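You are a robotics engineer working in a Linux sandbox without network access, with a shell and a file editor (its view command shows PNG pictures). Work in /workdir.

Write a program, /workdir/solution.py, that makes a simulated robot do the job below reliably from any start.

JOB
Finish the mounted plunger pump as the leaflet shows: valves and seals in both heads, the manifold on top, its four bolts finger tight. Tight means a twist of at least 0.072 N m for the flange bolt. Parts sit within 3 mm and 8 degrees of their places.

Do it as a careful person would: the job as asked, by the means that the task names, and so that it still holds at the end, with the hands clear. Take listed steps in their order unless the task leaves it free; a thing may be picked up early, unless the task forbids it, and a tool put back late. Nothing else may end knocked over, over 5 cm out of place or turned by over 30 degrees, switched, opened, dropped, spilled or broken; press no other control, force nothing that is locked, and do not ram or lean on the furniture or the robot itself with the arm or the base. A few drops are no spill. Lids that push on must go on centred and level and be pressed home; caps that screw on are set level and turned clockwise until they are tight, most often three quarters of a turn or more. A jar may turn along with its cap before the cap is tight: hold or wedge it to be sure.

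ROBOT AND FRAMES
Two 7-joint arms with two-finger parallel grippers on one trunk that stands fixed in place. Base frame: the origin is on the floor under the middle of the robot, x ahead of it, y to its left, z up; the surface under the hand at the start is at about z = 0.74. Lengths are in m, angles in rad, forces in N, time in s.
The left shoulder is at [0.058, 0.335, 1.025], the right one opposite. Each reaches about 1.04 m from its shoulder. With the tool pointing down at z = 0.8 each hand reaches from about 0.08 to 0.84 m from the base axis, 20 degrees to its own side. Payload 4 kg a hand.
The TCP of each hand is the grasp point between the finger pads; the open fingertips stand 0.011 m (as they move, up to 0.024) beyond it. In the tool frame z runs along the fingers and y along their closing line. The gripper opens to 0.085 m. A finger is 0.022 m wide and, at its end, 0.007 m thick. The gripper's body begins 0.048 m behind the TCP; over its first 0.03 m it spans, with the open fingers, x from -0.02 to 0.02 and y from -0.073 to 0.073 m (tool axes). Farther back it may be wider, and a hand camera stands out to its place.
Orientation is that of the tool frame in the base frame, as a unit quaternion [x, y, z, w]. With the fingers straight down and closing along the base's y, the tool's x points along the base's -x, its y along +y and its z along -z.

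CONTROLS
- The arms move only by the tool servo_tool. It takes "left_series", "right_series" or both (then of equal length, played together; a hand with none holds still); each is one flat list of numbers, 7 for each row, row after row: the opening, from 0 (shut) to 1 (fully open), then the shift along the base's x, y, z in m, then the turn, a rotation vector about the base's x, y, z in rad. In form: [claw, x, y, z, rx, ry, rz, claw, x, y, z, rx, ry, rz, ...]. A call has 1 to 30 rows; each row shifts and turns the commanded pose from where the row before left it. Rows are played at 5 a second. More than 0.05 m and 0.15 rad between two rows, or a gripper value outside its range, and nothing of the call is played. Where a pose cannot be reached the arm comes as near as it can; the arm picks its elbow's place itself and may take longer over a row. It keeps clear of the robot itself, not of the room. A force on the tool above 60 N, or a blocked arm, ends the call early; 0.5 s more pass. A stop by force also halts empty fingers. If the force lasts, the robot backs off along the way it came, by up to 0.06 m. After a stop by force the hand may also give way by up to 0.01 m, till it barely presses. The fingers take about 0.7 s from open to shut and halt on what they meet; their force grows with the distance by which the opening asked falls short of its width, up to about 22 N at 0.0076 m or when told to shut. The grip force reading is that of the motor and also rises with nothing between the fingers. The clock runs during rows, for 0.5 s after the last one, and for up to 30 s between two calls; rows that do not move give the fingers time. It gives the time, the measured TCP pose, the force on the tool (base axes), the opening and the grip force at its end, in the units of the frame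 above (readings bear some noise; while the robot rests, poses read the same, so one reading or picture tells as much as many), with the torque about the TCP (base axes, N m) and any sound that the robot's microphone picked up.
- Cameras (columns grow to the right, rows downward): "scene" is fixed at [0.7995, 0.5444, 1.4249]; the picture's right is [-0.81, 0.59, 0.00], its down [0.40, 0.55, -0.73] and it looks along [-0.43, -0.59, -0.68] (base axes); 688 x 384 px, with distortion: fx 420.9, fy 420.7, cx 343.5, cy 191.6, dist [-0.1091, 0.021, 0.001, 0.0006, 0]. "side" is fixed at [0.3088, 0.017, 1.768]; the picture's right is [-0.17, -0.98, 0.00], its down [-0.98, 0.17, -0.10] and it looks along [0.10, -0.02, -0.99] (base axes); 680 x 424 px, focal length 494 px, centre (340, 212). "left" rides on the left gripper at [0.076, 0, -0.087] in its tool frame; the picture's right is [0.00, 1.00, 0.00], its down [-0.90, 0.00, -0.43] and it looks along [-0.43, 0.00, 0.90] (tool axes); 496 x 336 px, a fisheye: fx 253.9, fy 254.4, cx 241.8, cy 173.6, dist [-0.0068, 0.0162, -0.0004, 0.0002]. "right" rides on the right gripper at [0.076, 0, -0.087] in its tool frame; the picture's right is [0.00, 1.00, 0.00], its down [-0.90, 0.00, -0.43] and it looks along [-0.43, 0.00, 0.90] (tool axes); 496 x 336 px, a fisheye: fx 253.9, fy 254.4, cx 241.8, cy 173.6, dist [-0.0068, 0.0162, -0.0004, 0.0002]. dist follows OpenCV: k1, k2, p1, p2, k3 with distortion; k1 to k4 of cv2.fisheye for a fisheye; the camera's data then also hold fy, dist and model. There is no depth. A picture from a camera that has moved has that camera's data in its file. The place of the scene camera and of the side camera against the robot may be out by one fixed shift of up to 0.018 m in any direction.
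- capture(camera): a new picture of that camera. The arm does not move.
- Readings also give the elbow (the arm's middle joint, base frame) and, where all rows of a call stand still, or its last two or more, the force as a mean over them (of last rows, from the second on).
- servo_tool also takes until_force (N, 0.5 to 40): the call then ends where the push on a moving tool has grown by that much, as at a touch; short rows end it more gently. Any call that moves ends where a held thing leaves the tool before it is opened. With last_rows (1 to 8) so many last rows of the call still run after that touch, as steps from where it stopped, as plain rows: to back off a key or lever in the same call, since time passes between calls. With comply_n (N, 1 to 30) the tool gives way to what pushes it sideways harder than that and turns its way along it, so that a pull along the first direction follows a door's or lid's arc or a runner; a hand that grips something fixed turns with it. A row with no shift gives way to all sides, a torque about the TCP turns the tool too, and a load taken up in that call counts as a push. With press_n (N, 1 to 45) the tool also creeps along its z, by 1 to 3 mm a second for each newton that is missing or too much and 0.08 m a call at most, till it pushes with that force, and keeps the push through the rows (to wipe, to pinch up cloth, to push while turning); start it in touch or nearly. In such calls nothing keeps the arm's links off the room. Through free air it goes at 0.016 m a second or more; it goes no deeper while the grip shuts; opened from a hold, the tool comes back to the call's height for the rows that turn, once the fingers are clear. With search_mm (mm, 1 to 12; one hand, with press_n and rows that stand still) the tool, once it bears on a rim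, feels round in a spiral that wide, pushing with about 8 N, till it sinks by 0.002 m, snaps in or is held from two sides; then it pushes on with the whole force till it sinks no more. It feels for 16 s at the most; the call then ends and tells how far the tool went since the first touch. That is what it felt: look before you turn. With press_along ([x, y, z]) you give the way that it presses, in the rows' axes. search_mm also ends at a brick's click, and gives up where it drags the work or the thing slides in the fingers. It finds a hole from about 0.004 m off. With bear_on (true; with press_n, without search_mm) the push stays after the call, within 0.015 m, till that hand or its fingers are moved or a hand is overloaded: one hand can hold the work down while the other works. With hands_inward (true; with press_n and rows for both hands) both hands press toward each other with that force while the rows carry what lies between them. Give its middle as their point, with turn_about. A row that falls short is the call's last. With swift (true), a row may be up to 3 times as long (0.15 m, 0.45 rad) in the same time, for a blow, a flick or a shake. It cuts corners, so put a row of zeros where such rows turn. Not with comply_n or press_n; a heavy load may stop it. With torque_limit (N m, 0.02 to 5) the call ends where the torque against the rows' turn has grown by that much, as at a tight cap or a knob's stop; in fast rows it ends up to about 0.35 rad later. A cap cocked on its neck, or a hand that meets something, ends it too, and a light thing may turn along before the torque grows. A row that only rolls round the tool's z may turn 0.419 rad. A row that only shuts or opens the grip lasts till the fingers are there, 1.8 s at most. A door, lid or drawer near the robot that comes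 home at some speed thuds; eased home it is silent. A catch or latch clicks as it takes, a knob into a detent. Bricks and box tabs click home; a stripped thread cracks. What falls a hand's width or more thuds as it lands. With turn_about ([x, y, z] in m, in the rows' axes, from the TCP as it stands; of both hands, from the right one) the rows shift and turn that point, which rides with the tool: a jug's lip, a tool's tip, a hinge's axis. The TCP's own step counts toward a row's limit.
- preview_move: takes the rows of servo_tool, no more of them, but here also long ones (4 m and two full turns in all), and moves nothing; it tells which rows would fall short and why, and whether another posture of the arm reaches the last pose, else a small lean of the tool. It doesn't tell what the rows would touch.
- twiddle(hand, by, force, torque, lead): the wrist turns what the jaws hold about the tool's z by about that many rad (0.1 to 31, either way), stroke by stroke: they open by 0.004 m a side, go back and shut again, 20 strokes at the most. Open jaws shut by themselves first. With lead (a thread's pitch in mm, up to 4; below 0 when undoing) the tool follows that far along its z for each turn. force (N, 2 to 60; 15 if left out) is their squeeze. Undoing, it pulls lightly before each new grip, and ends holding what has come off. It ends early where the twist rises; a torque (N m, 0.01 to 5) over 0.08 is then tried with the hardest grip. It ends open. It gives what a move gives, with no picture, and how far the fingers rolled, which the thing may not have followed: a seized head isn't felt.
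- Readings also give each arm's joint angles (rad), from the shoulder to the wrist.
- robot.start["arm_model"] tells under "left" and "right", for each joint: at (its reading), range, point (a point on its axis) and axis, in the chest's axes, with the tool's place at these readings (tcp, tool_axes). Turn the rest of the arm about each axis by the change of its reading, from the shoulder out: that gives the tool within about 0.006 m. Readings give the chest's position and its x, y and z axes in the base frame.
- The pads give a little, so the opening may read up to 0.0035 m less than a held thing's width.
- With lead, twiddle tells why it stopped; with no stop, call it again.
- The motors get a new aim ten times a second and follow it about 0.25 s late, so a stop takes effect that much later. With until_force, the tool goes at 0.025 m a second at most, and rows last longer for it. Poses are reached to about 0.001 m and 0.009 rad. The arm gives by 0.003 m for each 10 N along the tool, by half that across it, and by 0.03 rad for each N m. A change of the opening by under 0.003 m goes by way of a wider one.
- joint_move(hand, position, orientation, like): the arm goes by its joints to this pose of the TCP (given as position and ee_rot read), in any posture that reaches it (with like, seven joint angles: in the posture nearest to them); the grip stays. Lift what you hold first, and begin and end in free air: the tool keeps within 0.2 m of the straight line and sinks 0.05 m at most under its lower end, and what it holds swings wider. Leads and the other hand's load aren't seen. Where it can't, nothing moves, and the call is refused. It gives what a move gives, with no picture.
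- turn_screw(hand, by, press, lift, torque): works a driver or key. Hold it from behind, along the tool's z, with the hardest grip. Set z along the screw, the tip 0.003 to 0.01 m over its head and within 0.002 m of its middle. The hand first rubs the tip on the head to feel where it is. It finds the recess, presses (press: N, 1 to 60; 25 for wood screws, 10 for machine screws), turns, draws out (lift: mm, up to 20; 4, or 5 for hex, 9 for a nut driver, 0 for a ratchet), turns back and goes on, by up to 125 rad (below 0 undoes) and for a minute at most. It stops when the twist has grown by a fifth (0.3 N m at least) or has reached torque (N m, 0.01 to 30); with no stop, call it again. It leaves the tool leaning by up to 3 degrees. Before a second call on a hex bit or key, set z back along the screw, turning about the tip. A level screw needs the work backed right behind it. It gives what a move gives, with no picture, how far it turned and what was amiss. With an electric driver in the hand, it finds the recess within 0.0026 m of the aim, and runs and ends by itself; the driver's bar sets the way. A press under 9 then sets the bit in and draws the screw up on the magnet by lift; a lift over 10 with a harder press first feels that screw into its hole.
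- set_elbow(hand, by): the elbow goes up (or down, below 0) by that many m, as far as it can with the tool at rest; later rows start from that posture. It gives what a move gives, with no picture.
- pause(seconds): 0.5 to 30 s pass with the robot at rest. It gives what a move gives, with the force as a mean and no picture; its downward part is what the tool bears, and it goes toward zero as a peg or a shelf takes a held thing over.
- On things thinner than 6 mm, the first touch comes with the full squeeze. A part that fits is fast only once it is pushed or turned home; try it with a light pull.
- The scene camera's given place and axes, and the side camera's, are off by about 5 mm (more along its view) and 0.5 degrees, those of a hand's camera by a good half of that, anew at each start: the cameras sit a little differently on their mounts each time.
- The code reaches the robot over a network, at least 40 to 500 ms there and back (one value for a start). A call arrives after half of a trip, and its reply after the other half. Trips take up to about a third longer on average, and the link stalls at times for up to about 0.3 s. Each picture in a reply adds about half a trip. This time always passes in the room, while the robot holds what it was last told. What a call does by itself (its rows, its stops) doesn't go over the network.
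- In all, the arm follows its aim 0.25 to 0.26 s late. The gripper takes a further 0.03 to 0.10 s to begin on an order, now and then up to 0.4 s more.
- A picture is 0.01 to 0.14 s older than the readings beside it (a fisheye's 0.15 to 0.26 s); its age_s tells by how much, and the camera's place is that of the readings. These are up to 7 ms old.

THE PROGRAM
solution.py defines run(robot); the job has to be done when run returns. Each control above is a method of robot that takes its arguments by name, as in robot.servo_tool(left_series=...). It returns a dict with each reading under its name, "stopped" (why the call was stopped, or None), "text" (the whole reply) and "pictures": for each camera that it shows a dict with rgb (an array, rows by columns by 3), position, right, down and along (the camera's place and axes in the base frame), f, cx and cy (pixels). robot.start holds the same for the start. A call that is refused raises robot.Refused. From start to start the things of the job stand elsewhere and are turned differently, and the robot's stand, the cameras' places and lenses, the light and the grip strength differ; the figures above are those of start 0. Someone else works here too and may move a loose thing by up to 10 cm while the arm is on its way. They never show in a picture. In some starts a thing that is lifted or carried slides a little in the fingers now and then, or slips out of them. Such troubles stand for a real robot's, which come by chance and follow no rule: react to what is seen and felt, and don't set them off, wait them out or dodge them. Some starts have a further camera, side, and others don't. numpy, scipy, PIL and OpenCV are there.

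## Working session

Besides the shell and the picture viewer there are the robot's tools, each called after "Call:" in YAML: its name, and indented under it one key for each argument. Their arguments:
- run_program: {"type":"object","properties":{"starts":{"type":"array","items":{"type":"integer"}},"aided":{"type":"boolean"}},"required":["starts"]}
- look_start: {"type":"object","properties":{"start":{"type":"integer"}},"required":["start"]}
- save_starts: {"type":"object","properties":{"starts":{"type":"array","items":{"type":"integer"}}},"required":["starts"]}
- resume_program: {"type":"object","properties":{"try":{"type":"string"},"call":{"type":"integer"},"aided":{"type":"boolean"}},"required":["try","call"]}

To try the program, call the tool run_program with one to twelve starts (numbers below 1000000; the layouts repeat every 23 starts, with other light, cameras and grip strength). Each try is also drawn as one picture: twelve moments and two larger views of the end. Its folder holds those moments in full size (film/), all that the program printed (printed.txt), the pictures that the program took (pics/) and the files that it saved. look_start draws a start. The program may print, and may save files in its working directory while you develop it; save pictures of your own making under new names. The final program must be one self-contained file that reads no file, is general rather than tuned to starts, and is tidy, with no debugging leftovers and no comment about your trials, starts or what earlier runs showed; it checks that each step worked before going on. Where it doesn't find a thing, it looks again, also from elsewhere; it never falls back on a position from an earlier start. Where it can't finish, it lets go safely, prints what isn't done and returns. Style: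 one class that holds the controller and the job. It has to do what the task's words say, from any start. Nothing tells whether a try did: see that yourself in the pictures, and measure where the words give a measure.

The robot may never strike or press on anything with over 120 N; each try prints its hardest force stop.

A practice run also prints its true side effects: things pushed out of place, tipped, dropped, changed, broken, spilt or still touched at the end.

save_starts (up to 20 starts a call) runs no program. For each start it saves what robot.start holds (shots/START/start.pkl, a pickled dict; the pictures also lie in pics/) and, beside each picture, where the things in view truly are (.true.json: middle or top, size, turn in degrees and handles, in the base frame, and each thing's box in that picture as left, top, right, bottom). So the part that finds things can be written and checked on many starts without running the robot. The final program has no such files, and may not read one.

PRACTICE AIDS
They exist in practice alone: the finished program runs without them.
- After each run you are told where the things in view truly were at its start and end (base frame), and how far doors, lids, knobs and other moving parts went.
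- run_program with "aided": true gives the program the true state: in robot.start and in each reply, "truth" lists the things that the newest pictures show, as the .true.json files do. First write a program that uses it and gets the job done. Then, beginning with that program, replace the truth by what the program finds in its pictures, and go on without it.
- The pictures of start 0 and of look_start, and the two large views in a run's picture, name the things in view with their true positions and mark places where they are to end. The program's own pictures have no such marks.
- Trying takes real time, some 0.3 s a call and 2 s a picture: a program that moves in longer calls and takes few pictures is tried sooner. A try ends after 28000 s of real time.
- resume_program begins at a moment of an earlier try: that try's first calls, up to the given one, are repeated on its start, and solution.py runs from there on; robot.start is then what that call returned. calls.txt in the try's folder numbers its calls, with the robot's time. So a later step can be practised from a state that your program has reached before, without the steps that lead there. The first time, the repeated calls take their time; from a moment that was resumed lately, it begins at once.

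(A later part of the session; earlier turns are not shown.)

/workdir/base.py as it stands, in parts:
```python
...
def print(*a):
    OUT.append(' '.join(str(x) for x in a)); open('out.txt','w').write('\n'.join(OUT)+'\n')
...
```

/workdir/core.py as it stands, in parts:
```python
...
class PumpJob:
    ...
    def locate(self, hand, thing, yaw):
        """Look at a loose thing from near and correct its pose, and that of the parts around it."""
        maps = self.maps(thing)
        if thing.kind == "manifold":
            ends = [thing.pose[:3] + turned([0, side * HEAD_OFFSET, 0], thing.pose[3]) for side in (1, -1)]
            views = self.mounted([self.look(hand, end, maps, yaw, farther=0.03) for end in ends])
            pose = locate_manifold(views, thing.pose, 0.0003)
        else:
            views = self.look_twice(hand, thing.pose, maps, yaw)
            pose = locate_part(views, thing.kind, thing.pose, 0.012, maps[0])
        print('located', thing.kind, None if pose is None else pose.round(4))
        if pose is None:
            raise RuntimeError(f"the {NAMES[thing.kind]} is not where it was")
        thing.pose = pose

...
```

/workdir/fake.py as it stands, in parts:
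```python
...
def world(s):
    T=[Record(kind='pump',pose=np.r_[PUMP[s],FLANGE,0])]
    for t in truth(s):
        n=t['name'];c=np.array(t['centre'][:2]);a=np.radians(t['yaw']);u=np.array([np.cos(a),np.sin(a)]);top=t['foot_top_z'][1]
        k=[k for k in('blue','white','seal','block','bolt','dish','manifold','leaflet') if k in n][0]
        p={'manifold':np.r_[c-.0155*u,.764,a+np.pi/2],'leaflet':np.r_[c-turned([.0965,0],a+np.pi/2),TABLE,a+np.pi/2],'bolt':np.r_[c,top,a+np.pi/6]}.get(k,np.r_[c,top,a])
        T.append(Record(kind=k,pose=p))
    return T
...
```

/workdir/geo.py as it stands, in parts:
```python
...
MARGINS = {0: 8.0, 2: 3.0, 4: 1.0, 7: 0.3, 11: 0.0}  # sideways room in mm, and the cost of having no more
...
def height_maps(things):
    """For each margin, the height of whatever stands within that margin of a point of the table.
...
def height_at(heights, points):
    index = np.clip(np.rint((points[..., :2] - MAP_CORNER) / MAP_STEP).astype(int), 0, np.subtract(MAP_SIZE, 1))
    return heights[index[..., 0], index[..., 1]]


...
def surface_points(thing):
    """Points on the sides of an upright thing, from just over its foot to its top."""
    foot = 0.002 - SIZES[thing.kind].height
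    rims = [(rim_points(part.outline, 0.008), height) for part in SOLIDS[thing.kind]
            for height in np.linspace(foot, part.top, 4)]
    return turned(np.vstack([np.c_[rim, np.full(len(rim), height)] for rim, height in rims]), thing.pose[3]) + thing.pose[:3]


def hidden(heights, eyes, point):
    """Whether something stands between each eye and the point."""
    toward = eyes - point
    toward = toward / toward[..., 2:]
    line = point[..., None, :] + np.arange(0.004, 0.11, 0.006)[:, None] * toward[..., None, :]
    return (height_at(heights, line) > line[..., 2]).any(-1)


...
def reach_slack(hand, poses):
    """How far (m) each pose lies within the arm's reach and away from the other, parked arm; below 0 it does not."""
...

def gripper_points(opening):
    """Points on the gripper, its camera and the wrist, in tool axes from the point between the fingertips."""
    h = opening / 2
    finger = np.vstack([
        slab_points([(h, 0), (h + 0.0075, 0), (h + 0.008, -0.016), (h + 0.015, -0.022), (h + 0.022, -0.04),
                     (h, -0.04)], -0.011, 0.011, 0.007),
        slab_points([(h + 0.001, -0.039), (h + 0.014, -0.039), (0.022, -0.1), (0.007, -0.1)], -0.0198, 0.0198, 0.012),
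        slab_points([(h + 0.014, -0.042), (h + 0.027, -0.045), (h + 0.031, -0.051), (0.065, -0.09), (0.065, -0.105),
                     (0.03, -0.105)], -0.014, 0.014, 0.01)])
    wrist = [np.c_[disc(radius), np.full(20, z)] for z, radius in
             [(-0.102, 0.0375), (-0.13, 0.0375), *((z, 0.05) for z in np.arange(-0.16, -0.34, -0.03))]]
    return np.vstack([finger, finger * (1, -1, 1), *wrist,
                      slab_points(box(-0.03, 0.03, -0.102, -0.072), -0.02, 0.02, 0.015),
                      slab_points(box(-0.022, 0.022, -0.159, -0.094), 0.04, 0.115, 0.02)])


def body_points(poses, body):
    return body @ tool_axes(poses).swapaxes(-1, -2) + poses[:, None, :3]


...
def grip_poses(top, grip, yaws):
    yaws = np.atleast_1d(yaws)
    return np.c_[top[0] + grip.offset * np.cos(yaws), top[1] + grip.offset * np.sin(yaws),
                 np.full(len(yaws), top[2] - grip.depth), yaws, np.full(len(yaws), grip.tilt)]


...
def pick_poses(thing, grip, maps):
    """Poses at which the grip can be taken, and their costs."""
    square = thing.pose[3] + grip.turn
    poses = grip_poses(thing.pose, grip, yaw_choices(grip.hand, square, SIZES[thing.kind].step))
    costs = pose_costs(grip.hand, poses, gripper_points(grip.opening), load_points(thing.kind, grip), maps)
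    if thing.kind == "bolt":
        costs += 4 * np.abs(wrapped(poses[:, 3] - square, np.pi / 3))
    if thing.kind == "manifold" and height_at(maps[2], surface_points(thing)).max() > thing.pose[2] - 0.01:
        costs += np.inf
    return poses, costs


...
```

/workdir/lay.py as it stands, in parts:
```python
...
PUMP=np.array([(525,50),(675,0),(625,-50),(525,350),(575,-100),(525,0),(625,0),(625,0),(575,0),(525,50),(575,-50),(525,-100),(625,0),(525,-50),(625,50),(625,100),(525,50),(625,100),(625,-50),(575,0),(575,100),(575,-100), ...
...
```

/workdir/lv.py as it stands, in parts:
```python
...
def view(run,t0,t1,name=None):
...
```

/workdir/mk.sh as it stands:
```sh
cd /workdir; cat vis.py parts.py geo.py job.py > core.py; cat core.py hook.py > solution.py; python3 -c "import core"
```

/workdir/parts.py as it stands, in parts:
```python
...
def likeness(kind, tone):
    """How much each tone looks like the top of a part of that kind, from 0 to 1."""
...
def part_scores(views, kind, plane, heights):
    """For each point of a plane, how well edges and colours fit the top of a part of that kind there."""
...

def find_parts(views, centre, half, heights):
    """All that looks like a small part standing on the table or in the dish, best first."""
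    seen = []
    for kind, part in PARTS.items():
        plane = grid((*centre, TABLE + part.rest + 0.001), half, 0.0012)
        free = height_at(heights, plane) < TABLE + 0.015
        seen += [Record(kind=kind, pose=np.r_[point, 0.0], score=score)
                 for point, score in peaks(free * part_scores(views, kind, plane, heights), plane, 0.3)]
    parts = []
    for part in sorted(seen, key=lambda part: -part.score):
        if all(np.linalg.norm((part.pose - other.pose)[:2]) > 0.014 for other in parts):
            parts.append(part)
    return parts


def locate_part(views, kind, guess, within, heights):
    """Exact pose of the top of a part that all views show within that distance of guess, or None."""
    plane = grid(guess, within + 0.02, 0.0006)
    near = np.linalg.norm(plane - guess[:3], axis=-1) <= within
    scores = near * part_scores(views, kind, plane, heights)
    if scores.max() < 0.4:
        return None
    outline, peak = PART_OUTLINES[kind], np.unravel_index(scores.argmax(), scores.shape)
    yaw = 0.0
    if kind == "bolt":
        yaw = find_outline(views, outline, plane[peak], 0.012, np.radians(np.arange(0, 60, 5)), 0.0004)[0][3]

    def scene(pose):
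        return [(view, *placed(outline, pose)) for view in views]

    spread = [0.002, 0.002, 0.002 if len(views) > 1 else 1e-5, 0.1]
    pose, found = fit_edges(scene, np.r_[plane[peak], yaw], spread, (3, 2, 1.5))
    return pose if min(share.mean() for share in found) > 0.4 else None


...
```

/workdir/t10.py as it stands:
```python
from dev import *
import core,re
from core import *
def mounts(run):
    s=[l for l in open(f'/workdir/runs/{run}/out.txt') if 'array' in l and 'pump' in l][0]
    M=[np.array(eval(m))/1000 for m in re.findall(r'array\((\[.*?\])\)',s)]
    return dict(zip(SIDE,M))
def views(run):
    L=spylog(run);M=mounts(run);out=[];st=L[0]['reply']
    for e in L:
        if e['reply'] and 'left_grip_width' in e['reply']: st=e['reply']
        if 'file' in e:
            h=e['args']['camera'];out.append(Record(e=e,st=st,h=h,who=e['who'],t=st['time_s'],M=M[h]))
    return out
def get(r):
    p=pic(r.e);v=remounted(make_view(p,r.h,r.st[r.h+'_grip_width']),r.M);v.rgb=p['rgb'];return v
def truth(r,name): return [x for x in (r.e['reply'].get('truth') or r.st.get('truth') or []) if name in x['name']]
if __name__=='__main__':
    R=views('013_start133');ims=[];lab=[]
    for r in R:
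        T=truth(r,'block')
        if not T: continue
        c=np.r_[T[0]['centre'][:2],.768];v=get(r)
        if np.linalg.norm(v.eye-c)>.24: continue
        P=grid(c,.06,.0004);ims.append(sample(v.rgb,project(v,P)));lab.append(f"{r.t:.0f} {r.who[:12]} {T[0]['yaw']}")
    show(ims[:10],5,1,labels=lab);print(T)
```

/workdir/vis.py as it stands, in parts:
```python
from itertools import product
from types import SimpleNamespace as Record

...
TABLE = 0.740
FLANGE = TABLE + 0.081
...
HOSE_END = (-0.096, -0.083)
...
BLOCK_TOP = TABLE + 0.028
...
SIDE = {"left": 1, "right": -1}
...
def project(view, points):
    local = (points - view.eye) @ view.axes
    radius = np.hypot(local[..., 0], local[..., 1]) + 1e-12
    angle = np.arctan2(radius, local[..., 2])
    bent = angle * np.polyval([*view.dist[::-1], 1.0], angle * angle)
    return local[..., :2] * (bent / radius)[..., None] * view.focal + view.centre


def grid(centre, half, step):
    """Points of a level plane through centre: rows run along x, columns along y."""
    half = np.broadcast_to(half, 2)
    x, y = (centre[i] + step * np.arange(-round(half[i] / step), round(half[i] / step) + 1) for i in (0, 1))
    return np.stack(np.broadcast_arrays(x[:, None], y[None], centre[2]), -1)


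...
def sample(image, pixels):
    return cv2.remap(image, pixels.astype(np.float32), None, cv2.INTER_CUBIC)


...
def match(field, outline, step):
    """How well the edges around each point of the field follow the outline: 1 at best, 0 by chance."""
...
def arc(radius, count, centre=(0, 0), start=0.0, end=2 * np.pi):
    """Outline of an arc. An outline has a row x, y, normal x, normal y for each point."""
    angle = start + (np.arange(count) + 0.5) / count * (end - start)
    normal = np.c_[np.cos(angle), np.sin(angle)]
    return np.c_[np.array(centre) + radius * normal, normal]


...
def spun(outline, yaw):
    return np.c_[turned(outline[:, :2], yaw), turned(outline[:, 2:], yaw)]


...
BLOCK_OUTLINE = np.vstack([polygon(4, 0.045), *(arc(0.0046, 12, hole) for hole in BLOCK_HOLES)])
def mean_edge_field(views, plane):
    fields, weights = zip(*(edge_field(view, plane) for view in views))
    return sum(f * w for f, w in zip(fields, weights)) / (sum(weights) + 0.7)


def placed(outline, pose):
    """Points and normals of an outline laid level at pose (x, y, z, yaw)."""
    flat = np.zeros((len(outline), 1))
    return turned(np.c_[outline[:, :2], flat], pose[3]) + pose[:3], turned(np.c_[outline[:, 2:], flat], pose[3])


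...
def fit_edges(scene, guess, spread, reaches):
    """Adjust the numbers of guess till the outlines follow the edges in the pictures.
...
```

```bash
cd /workdir; cat > t11.py <<'E'
from fake import *
T=world(1);p=T[0].pose
w=min((t for t in T if t.kind=='white'),key=lambda t:np.linalg.norm((t.pose-p)[:2]))
for skip in ((),('bolt',),('bolt','manifold')):
  maps=height_maps([t for t in T if t is not w and t.kind not in skip])
  out=[]
  for tilt in np.radians([30,38,45,52,60,68,-30,-38,-45,-52,-60,-68]):
    for gap in (.004,.003,.002):
      B=gripper_points(.0168+2*gap)
      for depth in (.0095,.008,.006,.004):
        for off in (0,.003,-.003):
            g=Record(tilt=tilt,offset=off,depth=depth)
            yaws=np.radians(np.arange(0,360,5));P=grip_poses(w.pose,g,yaws);Q=body_points(P,B);z=Q[...,2]
            ok=(((z>TABLE)&(z<height_at(maps['under'],Q)))|(z>height_at(maps[2],Q))).all(1)
            if ok.any():
                out.append((round(np.degrees(tilt)),gap,depth,off,np.degrees(yaws[ok]).round().astype(int).tolist(),[float(max(reach_slack(h,np.c_[P[ok][:,:3],P[ok][:,3]+k*2*np.pi,P[ok][:,4]]).max() for k in(-1,0)).round(3)) for h in SIDE]))
  out.sort(key=lambda o:(-o[1],o[3]*-np.sign(o[0]),-o[2]));print(skip,len(out));[print(o) for o in out[:10]]
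E
python3 t11.py
```

```text
() 0
('bolt',) 1
(-52, 0.002, 0.0095, 0.003, [225], [0.019, 0.102])
('bolt', 'manifold') 18
(-60, 0.004, 0.008, 0.003, [230], [-0.017, 0.081])
(-68, 0.004, 0.008, 0.003, [225, 230, 235], [-0.014, 0.066])
(-68, 0.004, 0.006, 0.003, [225, 230, 235], [-0.014, 0.066])
(-68, 0.004, 0.004, 0.003, [225], [-0.014, 0.051])
(-68, 0.003, 0.008, 0, [230, 235], [-0.03, 0.066])
(-68, 0.003, 0.006, 0, [230, 235], [-0.03, 0.067])
(-60, 0.003, 0.008, 0.003, [225, 230, 235], [0.001, 0.087])
(-68, 0.003, 0.008, 0.003, [220, 225, 230, 235], [0.006, 0.066])
(-68, 0.003, 0.006, 0.003, [220, 225, 230, 235], [0.006, 0.066])
(-68, 0.003, 0.004, 0.003, [220], [0.006, 0.043])
```

```bash
cd /workdir; python3 - <<'E'
s=open('geo.py').read()
s=s.replace('''    if thing.kind == "manifold" and height_at(maps[2], surface_points(thing)).max() > thing.pose[2] - 0.01:
        costs += np.inf
''','''    if thing.kind == "manifold":
        sides = surface_points(thing)
        costs += min((cost for margin, cost in MARGINS.items()
                      if margin and height_at(maps[margin], sides).max() < TABLE + 0.001), default=np.inf)
''')
s=s.replace('def gripper_points(opening):','@lru_cache\ndef gripper_points(opening):')
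open('geo.py','w').write(s)
s=open('vis.py').read()
s=s.replace("from itertools import product\n","from functools import lru_cache\nfrom itertools import product\n")
open('vis.py','w').write(s)
s=open('parts.py').read()
s=s.replace('''def find_parts(views, centre, half, heights):
    """All that looks like a small part standing on the table or in the dish, best first."""''','''def find_parts(views, centre, half, heights):
    """All that looks like a small part standing on the table, in the dish or in the block, best first."""''')
s=s.replace('''        free = height_at(heights, plane) < TABLE + 0.015
''','''        ground = height_at(heights, plane)
        free = (ground < TABLE + 0.015) | ((kind == "bolt") & (np.abs(ground - BLOCK_TOP) < 0.001))
''')
s=s.replace('''    """Exact pose of the top of a part that all views show within that distance of guess, or None."""''','''    """Exact pose of the top of a part that two of the views show within that distance of guess, or None."""''')
s=s.replace('''    spread = [0.002, 0.002, 0.002 if len(views) > 1 else 1e-5, 0.1]
    pose, found = fit_edges(scene, np.r_[plane[peak], yaw], spread, (3, 2, 1.5))
    return pose if min(share.mean() for share in found) > 0.4 else None
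''','''    pose, found = fit_edges(scene, np.r_[plane[peak], yaw], [0.002, 0.002, 0.001, 0.1], (3, 2, 1.5))
    return pose if sum(share.mean() > 0.4 for share in found) > 1 else None


def is_still_there(view, part, maps):
    """Whether the view, unless something hides the part from it, shows it where it was."""
    plane = grid(part.pose, 0.024, 0.0008)
    near = np.linalg.norm(plane - part.pose[:3], axis=-1) < 0.003
    return hidden(maps[7], view.eye, part.pose[:3]) or part_scores([view], part.kind, plane, maps[0])[near].max() > 0.25


def share_like(view, kind, top):
    """How much of the middle of a part's top, if it stood there, has the colour of that kind."""
    return likeness(kind, sample(view.tone, project(view, grid(top, 0.003, 0.0005)))).mean()


def locate_block(views, guess):
    """Exact pose of the bolt block near guess, or None."""
    def scene(pose):
        return [(view, *placed(BLOCK_OUTLINE, pose)) for view in views]

    pose, found = fit_edges(scene, guess, [0.003, 0.003, 1e-4, 0.05], (5, 3, 2, 1.5))
    return pose if max(share.mean() for share in found) > 0.5 else None
''')
open('parts.py','w').write(s)
E
cat > t12.py <<'E'
from t10 import *
from lay import PUMP
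def metal(views,pose,outline,z):
    plane=grid(pose[:3]+np.r_[0,0,z],0.16,0.001)
    return match(mean_edge_field(views,plane),spun(outline,pose[3]),0.001)[158:163,158:163].max()
for run in ('010_start115','010_start120','010_start126','013_start133','013_start116','014_start132','014_start3','014_start22','014_start1'):
    R=[r for r in views(run) if 'survey' in r.who or 'measure' in r.who][:12];V=[get(r) for r in R]
    p=np.r_[PUMP[int(run[9:])%23],FLANGE,0]
    line=lambda x,y0,y1,n:np.c_[np.full(n,x),np.linspace(y0,y1,n),np.ones(n),np.zeros(n)]
    F={'nut':(np.vstack([arc(0.0115,30,HOSE_END),arc(0.007,30,HOSE_END)]),-.027),'cap':(arc(0.012,40,(0.023,0)),.012),'plate':(np.vstack([line(-.126,-.04,.04,30),line(-.116,-.04,.04,30)]),.014)}
    print(run,{k:[round(float(metal(V,p+(0,0,0,a),*f)),2) for a in (0,np.pi)] for k,f in F.items()})
E
sh mk.sh; python3 t12.py
```

```text
010_start115 {'nut': [0.64, -0.01], 'cap': [0.37, 0.11], 'plate': [0.81, 0.16]}
010_start120 {'nut': [0.66, -0.0], 'cap': [0.36, 0.11], 'plate': [0.85, 0.16]}
010_start126 {'nut': [0.69, 0.04], 'cap': [0.34, 0.07], 'plate': [0.82, 0.14]}
013_start133 {'nut': [0.66, -0.04], 'cap': [0.35, 0.06], 'plate': [0.84, 0.03]}
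013_start116 {'nut': [0.66, 0.03], 'cap': [0.35, 0.08], 'plate': [0.85, 0.03]}
014_start132 {'nut': [0.67, 0.09], 'cap': [0.3, 0.06], 'plate': [0.81, 0.05]}
014_start3 {'nut': [0.7, 0.01], 'cap': [0.41, 0.09], 'plate': [0.81, 0.36]}
014_start22 {'nut': [0.68, 0.03], 'cap': [0.32, 0.07], 'plate': [0.79, 0.24]}
014_start1 {'nut': [0.65, 0.01], 'cap': [0.3, 0.09], 'plate': [0.84, 0.03]}
```

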